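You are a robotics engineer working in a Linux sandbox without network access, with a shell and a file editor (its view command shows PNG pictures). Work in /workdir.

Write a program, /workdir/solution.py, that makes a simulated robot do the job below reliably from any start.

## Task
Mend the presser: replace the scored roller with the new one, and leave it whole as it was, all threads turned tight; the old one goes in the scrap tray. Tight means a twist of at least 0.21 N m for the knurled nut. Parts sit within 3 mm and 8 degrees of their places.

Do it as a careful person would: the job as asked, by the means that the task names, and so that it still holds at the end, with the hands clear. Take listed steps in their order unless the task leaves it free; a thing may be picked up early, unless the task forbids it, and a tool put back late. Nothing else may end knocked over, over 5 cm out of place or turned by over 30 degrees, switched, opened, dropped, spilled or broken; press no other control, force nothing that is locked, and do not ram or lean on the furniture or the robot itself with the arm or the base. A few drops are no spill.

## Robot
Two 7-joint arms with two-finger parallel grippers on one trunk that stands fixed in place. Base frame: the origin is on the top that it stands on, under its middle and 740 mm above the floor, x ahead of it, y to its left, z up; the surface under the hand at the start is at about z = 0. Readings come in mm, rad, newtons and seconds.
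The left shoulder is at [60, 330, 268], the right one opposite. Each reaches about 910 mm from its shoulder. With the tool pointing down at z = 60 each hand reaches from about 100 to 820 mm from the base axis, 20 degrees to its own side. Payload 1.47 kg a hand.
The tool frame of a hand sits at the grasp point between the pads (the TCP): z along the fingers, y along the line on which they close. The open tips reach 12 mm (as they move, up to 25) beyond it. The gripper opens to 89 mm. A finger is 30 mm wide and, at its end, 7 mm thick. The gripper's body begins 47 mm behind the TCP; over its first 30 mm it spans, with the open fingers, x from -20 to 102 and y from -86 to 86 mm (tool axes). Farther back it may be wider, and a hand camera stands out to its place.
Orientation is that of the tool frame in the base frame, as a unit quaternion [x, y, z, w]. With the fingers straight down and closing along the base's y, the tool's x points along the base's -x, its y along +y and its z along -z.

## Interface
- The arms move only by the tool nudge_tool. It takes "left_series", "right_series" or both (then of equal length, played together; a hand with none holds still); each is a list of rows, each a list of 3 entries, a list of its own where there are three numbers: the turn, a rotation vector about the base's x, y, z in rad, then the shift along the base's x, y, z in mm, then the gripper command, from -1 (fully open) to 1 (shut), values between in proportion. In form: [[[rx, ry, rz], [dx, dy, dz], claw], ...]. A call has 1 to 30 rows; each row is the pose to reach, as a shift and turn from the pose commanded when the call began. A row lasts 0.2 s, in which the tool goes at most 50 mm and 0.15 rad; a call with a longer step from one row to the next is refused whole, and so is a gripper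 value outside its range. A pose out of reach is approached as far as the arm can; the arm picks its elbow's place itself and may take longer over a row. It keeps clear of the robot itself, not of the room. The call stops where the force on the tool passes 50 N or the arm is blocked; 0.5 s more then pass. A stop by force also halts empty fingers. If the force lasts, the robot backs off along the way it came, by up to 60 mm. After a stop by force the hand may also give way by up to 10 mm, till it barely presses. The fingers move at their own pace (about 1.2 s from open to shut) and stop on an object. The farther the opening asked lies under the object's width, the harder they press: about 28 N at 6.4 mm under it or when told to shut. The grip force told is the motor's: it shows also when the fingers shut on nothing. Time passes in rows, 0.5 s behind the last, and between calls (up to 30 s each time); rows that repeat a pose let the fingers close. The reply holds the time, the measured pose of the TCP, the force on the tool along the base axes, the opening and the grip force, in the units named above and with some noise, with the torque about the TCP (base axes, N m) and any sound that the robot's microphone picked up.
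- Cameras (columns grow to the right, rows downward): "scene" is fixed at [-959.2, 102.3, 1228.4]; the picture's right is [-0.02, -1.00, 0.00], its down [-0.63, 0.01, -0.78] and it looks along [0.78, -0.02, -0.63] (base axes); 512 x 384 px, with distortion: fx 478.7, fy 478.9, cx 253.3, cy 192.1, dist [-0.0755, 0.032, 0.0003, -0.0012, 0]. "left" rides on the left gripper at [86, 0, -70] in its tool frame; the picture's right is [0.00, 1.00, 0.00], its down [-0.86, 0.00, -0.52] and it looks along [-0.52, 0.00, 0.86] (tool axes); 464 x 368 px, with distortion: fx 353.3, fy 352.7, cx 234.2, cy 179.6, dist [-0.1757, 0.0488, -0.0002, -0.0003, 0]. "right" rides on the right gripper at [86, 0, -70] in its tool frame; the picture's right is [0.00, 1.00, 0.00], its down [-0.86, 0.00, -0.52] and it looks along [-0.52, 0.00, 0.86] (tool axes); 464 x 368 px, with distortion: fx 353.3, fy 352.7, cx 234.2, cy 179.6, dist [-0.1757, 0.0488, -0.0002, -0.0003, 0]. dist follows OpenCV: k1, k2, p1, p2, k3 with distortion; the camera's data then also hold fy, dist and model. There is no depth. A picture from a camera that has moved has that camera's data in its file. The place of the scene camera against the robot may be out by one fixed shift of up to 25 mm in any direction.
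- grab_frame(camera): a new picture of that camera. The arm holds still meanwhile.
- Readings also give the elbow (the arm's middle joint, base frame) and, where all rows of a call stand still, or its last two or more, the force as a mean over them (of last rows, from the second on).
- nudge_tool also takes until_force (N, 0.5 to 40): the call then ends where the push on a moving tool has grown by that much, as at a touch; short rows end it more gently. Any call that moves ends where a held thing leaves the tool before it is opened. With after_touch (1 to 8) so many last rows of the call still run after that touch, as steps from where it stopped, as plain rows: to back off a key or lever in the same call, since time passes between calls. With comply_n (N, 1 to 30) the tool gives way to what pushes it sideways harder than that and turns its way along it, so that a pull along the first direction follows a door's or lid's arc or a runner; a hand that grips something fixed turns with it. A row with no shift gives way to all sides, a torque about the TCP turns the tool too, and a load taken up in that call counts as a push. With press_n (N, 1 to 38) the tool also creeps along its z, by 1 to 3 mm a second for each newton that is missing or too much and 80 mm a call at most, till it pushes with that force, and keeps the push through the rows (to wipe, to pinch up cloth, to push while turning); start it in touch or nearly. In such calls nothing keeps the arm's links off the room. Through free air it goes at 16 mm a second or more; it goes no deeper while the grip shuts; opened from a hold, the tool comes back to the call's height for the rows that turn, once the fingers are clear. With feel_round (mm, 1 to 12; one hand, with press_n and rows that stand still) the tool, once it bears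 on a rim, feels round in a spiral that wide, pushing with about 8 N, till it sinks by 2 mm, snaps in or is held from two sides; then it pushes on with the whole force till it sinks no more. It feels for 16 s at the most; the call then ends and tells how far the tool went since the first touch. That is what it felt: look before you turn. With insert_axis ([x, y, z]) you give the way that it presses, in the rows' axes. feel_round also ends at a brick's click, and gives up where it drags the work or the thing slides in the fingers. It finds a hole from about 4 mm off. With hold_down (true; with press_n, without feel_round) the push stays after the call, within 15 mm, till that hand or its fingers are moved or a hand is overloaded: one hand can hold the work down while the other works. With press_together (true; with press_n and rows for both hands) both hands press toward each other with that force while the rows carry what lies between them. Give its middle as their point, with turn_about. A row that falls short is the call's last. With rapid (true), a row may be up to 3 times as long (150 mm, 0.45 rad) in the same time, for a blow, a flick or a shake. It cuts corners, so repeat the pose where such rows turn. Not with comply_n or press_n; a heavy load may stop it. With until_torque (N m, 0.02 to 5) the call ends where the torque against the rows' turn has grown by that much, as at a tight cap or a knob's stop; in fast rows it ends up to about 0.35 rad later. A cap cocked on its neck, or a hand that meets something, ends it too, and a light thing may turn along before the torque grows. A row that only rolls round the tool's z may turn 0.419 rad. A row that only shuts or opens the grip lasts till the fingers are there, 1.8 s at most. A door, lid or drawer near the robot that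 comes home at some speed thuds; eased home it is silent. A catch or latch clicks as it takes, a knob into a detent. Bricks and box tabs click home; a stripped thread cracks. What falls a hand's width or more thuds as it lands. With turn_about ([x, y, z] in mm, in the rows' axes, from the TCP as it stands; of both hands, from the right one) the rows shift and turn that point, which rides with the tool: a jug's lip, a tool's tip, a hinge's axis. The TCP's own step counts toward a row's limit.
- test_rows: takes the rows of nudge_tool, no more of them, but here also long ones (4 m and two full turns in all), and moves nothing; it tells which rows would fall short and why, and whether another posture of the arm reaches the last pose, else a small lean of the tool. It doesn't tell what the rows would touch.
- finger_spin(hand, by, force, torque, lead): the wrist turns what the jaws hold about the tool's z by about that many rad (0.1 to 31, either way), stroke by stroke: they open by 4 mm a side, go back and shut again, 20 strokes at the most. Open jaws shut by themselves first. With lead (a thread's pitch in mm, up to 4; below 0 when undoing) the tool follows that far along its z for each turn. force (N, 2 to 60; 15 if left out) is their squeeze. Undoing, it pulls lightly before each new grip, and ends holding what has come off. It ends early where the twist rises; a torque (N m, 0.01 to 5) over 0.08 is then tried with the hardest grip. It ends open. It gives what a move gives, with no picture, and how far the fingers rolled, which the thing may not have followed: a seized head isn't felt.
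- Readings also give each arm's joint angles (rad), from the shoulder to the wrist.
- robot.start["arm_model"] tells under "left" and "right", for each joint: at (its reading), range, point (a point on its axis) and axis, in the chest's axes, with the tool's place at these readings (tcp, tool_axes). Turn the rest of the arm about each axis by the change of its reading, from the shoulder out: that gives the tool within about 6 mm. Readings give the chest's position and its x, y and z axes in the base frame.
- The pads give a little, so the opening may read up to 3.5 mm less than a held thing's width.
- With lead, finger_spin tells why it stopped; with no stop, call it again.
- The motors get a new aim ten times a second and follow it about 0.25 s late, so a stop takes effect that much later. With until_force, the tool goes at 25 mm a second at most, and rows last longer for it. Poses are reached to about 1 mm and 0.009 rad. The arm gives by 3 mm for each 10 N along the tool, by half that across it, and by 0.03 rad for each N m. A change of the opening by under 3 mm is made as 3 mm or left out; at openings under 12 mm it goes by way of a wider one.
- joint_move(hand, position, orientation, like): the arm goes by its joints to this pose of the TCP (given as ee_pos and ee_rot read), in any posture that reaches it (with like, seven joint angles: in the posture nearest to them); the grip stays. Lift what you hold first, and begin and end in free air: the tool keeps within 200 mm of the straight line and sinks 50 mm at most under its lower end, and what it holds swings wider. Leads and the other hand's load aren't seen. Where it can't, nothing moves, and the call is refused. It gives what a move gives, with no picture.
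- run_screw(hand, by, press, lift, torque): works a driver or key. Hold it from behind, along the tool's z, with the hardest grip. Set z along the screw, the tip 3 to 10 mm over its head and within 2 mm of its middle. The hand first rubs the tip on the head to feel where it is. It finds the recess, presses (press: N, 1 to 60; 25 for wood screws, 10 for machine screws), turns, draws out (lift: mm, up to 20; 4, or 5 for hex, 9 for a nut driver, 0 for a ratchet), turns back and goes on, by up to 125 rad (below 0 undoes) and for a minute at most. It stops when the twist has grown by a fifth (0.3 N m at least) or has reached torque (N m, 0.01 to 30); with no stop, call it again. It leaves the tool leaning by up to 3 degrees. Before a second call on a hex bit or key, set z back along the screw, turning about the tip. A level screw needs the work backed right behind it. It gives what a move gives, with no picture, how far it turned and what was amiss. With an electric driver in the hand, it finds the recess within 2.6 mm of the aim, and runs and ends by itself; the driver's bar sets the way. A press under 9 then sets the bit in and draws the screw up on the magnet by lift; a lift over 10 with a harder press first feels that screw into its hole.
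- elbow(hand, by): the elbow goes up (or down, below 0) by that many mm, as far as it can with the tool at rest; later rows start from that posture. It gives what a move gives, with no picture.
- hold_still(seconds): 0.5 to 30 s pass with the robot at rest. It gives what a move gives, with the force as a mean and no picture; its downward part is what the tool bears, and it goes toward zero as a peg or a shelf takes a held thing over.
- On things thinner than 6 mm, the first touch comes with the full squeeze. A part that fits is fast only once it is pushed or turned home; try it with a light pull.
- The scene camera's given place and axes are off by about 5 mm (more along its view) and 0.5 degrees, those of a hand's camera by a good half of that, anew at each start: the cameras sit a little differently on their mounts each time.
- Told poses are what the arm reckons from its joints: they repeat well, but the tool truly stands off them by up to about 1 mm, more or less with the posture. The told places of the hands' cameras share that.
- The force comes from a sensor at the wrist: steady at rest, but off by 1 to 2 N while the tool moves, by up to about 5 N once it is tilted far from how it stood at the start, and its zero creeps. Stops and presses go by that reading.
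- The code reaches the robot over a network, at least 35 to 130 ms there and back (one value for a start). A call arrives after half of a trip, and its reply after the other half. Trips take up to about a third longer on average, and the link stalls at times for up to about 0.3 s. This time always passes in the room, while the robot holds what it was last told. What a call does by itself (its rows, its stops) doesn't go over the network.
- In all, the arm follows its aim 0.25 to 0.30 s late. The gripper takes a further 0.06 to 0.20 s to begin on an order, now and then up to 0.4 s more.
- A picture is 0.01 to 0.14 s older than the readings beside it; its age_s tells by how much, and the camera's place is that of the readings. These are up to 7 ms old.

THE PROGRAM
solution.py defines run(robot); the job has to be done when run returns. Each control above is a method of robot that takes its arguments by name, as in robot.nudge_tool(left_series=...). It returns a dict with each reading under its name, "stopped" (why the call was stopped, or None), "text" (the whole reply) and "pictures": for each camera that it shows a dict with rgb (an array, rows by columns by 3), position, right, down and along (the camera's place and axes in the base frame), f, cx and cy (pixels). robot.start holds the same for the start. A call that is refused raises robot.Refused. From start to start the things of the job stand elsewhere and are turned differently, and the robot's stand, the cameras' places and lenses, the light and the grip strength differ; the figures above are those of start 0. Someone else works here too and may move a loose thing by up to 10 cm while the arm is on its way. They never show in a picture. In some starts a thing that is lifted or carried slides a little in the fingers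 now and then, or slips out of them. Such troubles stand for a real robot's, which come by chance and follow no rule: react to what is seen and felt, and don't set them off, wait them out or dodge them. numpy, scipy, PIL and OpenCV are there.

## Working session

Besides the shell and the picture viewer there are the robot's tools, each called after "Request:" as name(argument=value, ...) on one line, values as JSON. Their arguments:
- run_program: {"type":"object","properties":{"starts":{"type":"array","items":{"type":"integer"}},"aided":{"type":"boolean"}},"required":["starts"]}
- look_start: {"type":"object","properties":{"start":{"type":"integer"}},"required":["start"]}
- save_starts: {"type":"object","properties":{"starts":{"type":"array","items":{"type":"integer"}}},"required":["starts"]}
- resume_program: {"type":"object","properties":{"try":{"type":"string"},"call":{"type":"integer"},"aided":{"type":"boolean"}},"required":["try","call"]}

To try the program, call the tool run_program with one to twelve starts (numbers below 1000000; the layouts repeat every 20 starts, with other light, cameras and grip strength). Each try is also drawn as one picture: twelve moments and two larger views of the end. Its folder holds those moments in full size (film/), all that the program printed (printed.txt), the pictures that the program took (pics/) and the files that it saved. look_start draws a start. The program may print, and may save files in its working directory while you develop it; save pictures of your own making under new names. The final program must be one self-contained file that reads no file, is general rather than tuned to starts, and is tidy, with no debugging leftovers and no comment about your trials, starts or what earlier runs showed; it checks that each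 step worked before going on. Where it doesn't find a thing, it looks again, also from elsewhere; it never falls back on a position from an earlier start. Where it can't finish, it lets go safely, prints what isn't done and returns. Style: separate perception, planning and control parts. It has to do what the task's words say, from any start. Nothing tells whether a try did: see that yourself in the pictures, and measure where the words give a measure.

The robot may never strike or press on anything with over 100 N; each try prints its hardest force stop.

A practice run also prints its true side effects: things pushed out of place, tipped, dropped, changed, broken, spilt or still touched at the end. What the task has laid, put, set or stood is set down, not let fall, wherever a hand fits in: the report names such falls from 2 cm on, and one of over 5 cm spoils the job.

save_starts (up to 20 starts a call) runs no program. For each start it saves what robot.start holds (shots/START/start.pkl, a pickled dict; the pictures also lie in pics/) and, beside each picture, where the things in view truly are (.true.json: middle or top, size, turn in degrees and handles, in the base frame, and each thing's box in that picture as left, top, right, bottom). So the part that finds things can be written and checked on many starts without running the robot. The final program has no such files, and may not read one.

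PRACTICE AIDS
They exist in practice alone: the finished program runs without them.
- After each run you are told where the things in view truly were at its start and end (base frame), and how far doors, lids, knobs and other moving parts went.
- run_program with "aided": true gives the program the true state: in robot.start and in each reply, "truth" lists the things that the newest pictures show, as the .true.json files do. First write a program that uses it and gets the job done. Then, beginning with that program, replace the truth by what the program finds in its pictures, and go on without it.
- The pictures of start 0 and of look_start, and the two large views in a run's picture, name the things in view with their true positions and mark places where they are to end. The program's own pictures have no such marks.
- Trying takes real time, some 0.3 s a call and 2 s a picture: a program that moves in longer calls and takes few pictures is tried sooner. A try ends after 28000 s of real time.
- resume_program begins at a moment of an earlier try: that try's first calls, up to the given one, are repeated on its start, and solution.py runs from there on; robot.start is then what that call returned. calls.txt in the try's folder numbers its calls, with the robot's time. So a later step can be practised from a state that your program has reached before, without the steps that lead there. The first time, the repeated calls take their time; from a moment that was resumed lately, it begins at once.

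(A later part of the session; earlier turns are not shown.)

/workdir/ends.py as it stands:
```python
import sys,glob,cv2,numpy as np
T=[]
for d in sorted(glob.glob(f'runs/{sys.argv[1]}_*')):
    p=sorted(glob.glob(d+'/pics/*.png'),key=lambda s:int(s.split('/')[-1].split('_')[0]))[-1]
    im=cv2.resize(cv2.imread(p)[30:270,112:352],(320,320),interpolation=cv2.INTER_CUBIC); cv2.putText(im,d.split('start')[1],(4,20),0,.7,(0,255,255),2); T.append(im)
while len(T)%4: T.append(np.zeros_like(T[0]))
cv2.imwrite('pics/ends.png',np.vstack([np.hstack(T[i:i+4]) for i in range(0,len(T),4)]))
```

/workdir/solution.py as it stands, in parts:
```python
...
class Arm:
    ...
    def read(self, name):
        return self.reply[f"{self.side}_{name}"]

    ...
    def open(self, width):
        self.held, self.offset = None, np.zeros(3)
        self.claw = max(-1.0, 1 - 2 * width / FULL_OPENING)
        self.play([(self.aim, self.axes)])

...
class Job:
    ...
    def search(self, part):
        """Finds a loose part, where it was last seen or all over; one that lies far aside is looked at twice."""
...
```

View /workdir/pics/ends.png

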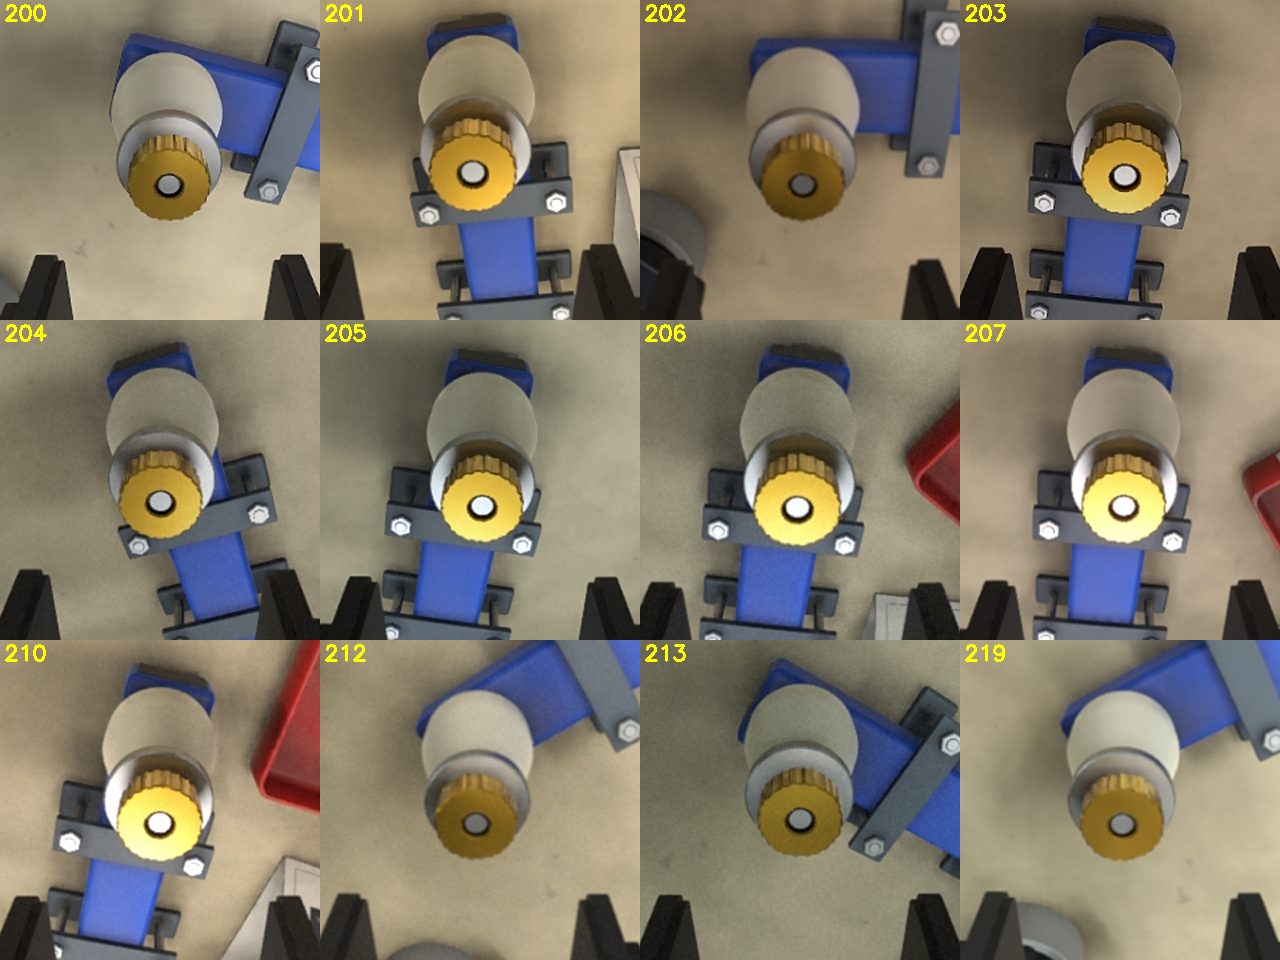

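View /workdir/runs/047_start202/film.png

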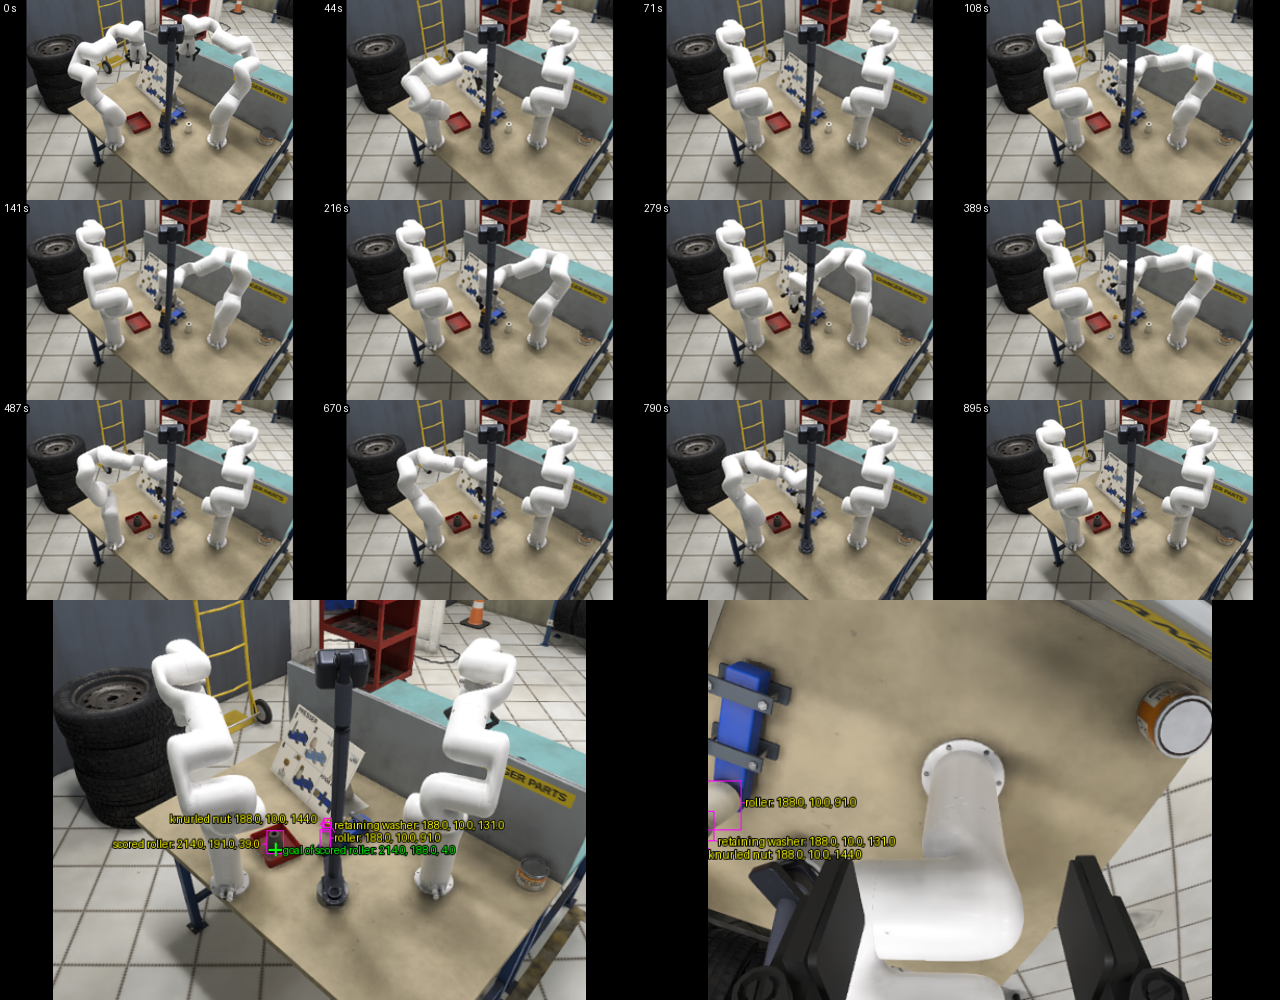

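Request:
run_program(starts=[208,209,211,214,215,216,217,218,220,221,222,223])

```text
start 208: the program ran to its end; ended at 1147 s after 805 calls; force stops 0; side effects: none; picture: runs/048_start208/film.png
truly, at the start (base frame, mm): roller middle [93.0, -66.0, 35.0], turned 67.0 degrees; retaining washer middle [188.0, 10.0, 131.0], turned -135.0 degrees; knurled nut middle [188.0, 10.0, 144.0], turned -135.0 degrees; scored roller middle [188.0, 10.0, 91.0], turned -135.0 degrees; scrap top [410.0, 145.0, 4.0], turned -110.0 degrees; leaflet middle [624.0, 33.0, 133.0], turned -141.0 degrees; scrap tray middle [410.0, 145.0, 20.0], turned -110.0 degrees
truly, at the end (base frame, mm): roller middle [188.0, 10.0, 91.0], turned -88.0 degrees; retaining washer middle [188.0, 10.0, 131.0], turned -145.0 degrees; knurled nut middle [188.0, 10.0, 144.0], turned -125.0 degrees; scored roller middle [409.0, 142.0, 39.0], turned -70.0 degrees; scrap top [410.0, 145.0, 4.0], turned -110.0 degrees
Trouble: the knurled nut slipped from the hand.
Trouble: the new roller slipped from the hand.
The nut is tightened with 0.40 N m.

start 209: the program ran to its end; ended at 754 s after 403 calls; force stops 0; side effects: none; picture: runs/048_start209/film.png
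truly, at the start (base frame, mm): roller middle [237.0, -166.0, 35.0], turned -167.0 degrees; retaining washer middle [259.0, 81.0, 131.0], turned -135.0 degrees; knurled nut middle [259.0, 81.0, 144.0], turned -135.0 degrees; scored roller middle [259.0, 81.0, 91.0], turned -135.0 degrees; scrap top [443.0, 185.0, 4.0], turned -121.0 degrees; scrap tray middle [443.0, 185.0, 20.0], turned -121.0 degrees; leaflet middle [664.0, 91.0, 133.0], turned -130.0 degrees
truly, at the end (base frame, mm): roller middle [258.0, 81.0, 91.0], turned -147.0 degrees; retaining washer middle [259.0, 80.0, 131.0], turned 137.0 degrees; knurled nut middle [259.0, 81.0, 144.0], turned -44.0 degrees; scored roller middle [442.0, 188.0, 39.0], turned -129.0 degrees; scrap top [443.0, 185.0, 4.0], turned -121.0 degrees
The nut is tightened with 0.46 N m.

start 211: the program ran to its end; ended at 727 s after 391 calls; force stops 0; side effects: none; picture: runs/048_start211/film.png
truly, at the start (base frame, mm): roller middle [266.0, -132.0, 35.0], turned 55.0 degrees; retaining washer middle [259.0, 81.0, 131.0], turned -135.0 degrees; knurled nut middle [259.0, 81.0, 144.0], turned -135.0 degrees; scored roller middle [259.0, 81.0, 91.0], turned -135.0 degrees; scrap top [268.0, 251.0, 4.0], turned -109.0 degrees; scrap tray middle [268.0, 251.0, 20.0], turned -109.0 degrees; leaflet middle [660.0, 101.0, 133.0], turned -144.0 degrees
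truly, at the end (base frame, mm): roller middle [259.0, 81.0, 91.0], turned 70.0 degrees; retaining washer middle [259.0, 80.0, 131.0], turned 155.0 degrees; knurled nut middle [259.0, 81.0, 144.0], turned -88.0 degrees; scored roller middle [266.0, 251.0, 39.0], turned -169.0 degrees; scrap top [268.0, 251.0, 4.0], turned -109.0 degrees
The nut is tightened with 0.38 N m.

start 214: the program ran to its end; ended at 767 s after 474 calls; force stops 0; side effects: none; picture: runs/048_start214/film.png
truly, at the start (base frame, mm): roller middle [172.0, -142.0, 35.0], turned 137.0 degrees; retaining washer middle [188.0, 10.0, 131.0], turned -135.0 degrees; knurled nut middle [188.0, 10.0, 144.0], turned -135.0 degrees; scored roller middle [188.0, 10.0, 91.0], turned -135.0 degrees; scrap top [390.0, 130.0, 4.0], turned -149.0 degrees; scrap tray middle [390.0, 130.0, 20.0], turned -149.0 degrees; leaflet middle [640.0, 78.0, 133.0], turned -140.0 degrees
truly, at the end (base frame, mm): roller middle [188.0, 10.0, 91.0], turned 149.0 degrees; retaining washer middle [189.0, 10.0, 131.0], turned 155.0 degrees; knurled nut middle [188.0, 10.0, 144.0], turned 47.0 degrees; scored roller middle [391.0, 128.0, 39.0], turned 2.0 degrees; scrap top [390.0, 130.0, 4.0], turned -149.0 degrees
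Trouble: the scored roller slipped from the hand.
The nut is tightened with 0.40 N m.

start 215: the program ran to its end; ended at 757 s after 412 calls; force stops 0; side effects: none; picture: runs/048_start215/film.png
truly, at the start (base frame, mm): roller middle [116.0, 19.0, 35.0], turned -136.0 degrees; retaining washer middle [330.0, 151.0, 131.0], turned -135.0 degrees; knurled nut middle [330.0, 151.0, 144.0], turned -135.0 degrees; scored roller middle [330.0, 151.0, 91.0], turned -135.0 degrees; scrap top [418.0, 287.0, 4.0], turned -111.0 degrees; scrap tray middle [418.0, 287.0, 20.0], turned -111.0 degrees
truly, at the end (base frame, mm): roller middle [330.0, 151.0, 91.0], turned -88.0 degrees; retaining washer middle [329.0, 151.0, 131.0], turned -136.0 degrees; knurled nut middle [330.0, 151.0, 144.0], turned -103.0 degrees; scored roller middle [415.0, 287.0, 39.0], turned -124.0 degrees; scrap top [418.0, 287.0, 4.0], turned -111.0 degrees; spindle grease tin middle [193.0, -504.0, 33.0], turned -121.0 degrees
The nut is tightened with 0.37 N m.

start 216: the program ran to its end; ended at 987 s after 626 calls; force stops 0; side effects: none; picture: runs/048_start216/film.png
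truly, at the start (base frame, mm): roller middle [102.0, -128.0, 35.0], turned 28.0 degrees; retaining washer middle [188.0, 10.0, 131.0], turned -135.0 degrees; knurled nut middle [188.0, 10.0, 144.0], turned -135.0 degrees; scored roller middle [188.0, 10.0, 91.0], turned -135.0 degrees; scrap top [306.0, 146.0, 4.0], turned -166.0 degrees; scrap tray middle [306.0, 146.0, 20.0], turned -166.0 degrees; leaflet middle [633.0, 60.0, 133.0], turned -134.0 degrees
truly, at the end (base frame, mm): roller middle [188.0, 10.0, 91.0], turned 6.0 degrees; retaining washer middle [188.0, 10.0, 131.0], turned -125.0 degrees; knurled nut middle [188.0, 10.0, 144.0], turned 34.0 degrees; scored roller middle [308.0, 146.0, 39.0], turned -139.0 degrees; scrap top [306.0, 146.0, 4.0], turned -166.0 degrees
Trouble: the scored roller slipped from the hand.
Trouble: the knurled nut slipped from the hand.
The nut is tightened with 0.46 N m.

start 217: the program ran to its end; ended at 720 s after 383 calls; force stops 0; side effects: none; picture: runs/048_start217/film.png
truly, at the start (base frame, mm): roller middle [267.0, -168.0, 35.0], turned -23.0 degrees; retaining washer middle [259.0, 81.0, 131.0], turned -135.0 degrees; knurled nut middle [259.0, 81.0, 144.0], turned -135.0 degrees; scored roller middle [259.0, 81.0, 91.0], turned -135.0 degrees; scrap top [400.0, 238.0, 4.0], turned -166.0 degrees; scrap tray middle [400.0, 238.0, 20.0], turned -166.0 degrees
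truly, at the end (base frame, mm): roller middle [259.0, 81.0, 91.0], turned -9.0 degrees; retaining washer middle [259.0, 81.0, 131.0], turned -112.0 degrees; knurled nut middle [259.0, 81.0, 144.0], turned 33.0 degrees; scored roller middle [400.0, 239.0, 39.0], turned -139.0 degrees; scrap top [400.0, 238.0, 4.0], turned -166.0 degrees
The nut is tightened with 0.40 N m.

start 218: the program ran to its end; ended at 731 s after 423 calls; force stops 0; side effects: none; picture: runs/048_start218/film.png
truly, at the start (base frame, mm): roller middle [155.0, -149.0, 35.0], turned -160.0 degrees; retaining washer middle [188.0, 10.0, 131.0], turned -135.0 degrees; knurled nut middle [188.0, 10.0, 144.0], turned -135.0 degrees; scored roller middle [188.0, 10.0, 91.0], turned -135.0 degrees; scrap top [293.0, 179.0, 4.0], turned -140.0 degrees; leaflet middle [568.0, 13.0, 133.0], turned -125.0 degrees; scrap tray middle [293.0, 179.0, 20.0], turned -140.0 degrees
truly, at the end (base frame, mm): roller middle [188.0, 10.0, 91.0], turned -149.0 degrees; retaining washer middle [188.0, 10.0, 131.0], turned -157.0 degrees; knurled nut middle [188.0, 10.0, 144.0], turned -83.0 degrees; scored roller middle [289.0, 179.0, 39.0], turned -105.0 degrees; scrap top [293.0, 179.0, 4.0], turned -140.0 degrees
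The nut is tightened with 0.42 N m.

start 220: the program ran to its end; ended at 802 s after 458 calls; force stops 0; side effects: none; picture: runs/048_start220/film.png
truly, at the start (base frame, mm): roller middle [239.0, -132.0, 35.0], turned 88.0 degrees; retaining washer middle [259.0, 81.0, 131.0], turned -135.0 degrees; knurled nut middle [259.0, 81.0, 144.0], turned -135.0 degrees; scored roller middle [259.0, 81.0, 91.0], turned -135.0 degrees; scrap top [363.0, 221.0, 4.0], turned -151.0 degrees; scrap tray middle [363.0, 221.0, 20.0], turned -151.0 degrees; leaflet middle [688.0, 175.0, 133.0], turned -137.0 degrees
truly, at the end (base frame, mm): roller middle [259.0, 80.0, 91.0], turned 106.0 degrees; retaining washer middle [258.0, 81.0, 131.0], turned -153.0 degrees; knurled nut middle [259.0, 81.0, 144.0], turned 9.0 degrees; scored roller middle [362.0, 221.0, 39.0], turned -129.0 degrees; scrap top [363.0, 221.0, 4.0], turned -151.0 degrees
Trouble: the retaining washer slipped from the hand.
Trouble: the knurled nut slipped from the hand.
The nut is tightened with 0.40 N m.

start 221: the program ran to its end; ended at 861 s after 639 calls; force stops 0; side effects: none; picture: runs/048_start221/film.png
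truly, at the start (base frame, mm): roller middle [116.0, -169.0, 35.0], turned -19.0 degrees; retaining washer middle [188.0, 10.0, 131.0], turned -135.0 degrees; knurled nut middle [188.0, 10.0, 144.0], turned -135.0 degrees; scored roller middle [188.0, 10.0, 91.0], turned -135.0 degrees; scrap top [309.0, 215.0, 4.0], turned -119.0 degrees; leaflet middle [521.0, 99.0, 133.0], turned -136.0 degrees; scrap tray middle [309.0, 215.0, 20.0], turned -119.0 degrees
truly, at the end (base frame, mm): roller middle [188.0, 10.0, 91.0], turned -4.0 degrees; retaining washer middle [188.0, 10.0, 131.0], turned 160.0 degrees; knurled nut middle [188.0, 10.0, 144.0], turned -52.0 degrees; scored roller middle [308.0, 215.0, 39.0], turned -82.0 degrees; scrap top [309.0, 215.0, 4.0], turned -119.0 degrees
The nut is tightened with 0.43 N m.

start 222: the program ran to its end; ended at 952 s after 580 calls; force stops 0; side effects: none; picture: runs/048_start222/film.png
truly, at the start (base frame, mm): roller middle [147.0, -152.0, 35.0], turned 127.0 degrees; retaining washer middle [188.0, 10.0, 131.0], turned -135.0 degrees; knurled nut middle [188.0, 10.0, 144.0], turned -135.0 degrees; scored roller middle [188.0, 10.0, 91.0], turned -135.0 degrees; scrap top [214.0, 188.0, 4.0], turned -149.0 degrees; leaflet middle [555.0, 41.0, 133.0], turned -146.0 degrees; scrap tray middle [214.0, 188.0, 20.0], turned -149.0 degrees
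truly, at the end (base frame, mm): roller middle [188.0, 9.0, 91.0], turned 7.0 degrees; retaining washer middle [188.0, 10.0, 131.0], turned -175.0 degrees; knurled nut middle [188.0, 10.0, 144.0], turned -37.0 degrees; scored roller middle [214.0, 191.0, 39.0], turned 114.0 degrees; scrap top [214.0, 188.0, 4.0], turned -149.0 degrees
Trouble: the new roller slipped from the hand.
The nut is tightened with 0.44 N m.

start 223: the program ran to its end; ended at 719 s after 401 calls; force stops 0; side effects: none; picture: runs/048_start223/film.png
truly, at the start (base frame, mm): roller middle [39.0, -100.0, 35.0], turned 76.0 degrees; retaining washer middle [188.0, 10.0, 131.0], turned -135.0 degrees; knurled nut middle [188.0, 10.0, 144.0], turned -135.0 degrees; scored roller middle [188.0, 10.0, 91.0], turned -135.0 degrees; scrap top [249.0, 219.0, 4.0], turned -143.0 degrees; leaflet middle [589.0, 151.0, 133.0], turned -155.0 degrees; scrap tray middle [249.0, 219.0, 20.0], turned -143.0 degrees
truly, at the end (base frame, mm): roller middle [188.0, 10.0, 91.0], turned 100.0 degrees; retaining washer middle [189.0, 10.0, 131.0], turned -115.0 degrees; knurled nut middle [188.0, 10.0, 144.0], turned -100.0 degrees; scored roller middle [247.0, 221.0, 39.0], turned 157.0 degrees; scrap top [249.0, 219.0, 4.0], turned -143.0 degrees
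The nut is tightened with 0.43 N m.
```

```bash
cd /workdir && python ends.py 048 && cmp solution.py runs/048_start223/solution.py && cmp solution.py runs/047_start200/solution.py && echo same && python - <<'E'
import glob,re
P=[open(p).read() for p in sorted(glob.glob('runs/04[78]_*/printed.txt'))]
print(len(P),'tries; with slips',sum('slipped' in p for p in P),'slips',sum(p.count('slipped') for p in P),'other trouble',sum(p.count('Trouble')-p.count('slipped') for p in P),'not done',sum('Not done' in p for p in P))
T=[float(re.search(r'with ([\d.]+) N m',p)[1]) for p in P]; print(min(T),max(T))
E
```

```text
same
24 tries; with slips 7 slips 10 other trouble 0 not done 0
0.36 0.46
```

View /workdir/pics/ends.png

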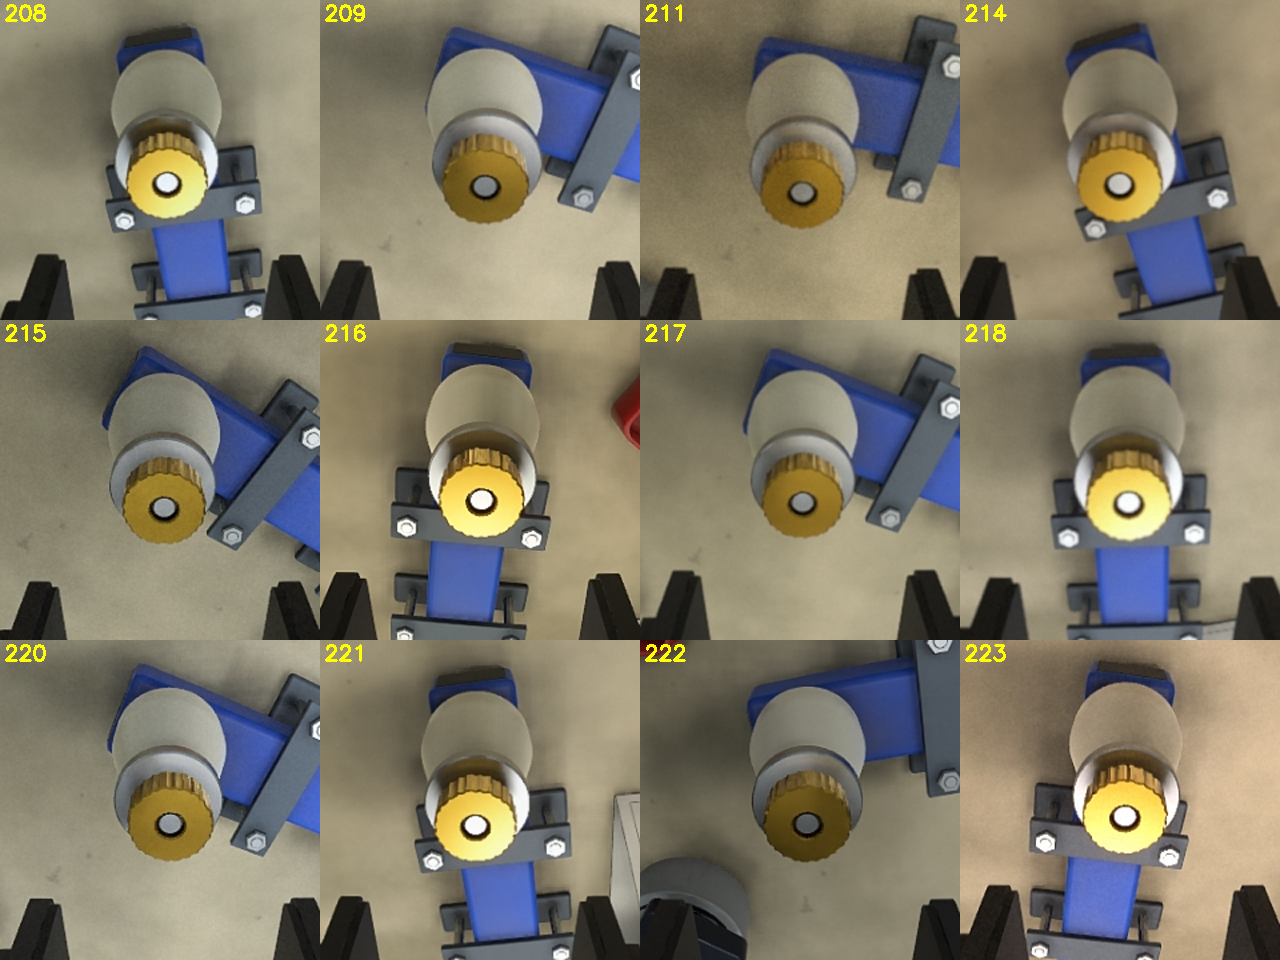

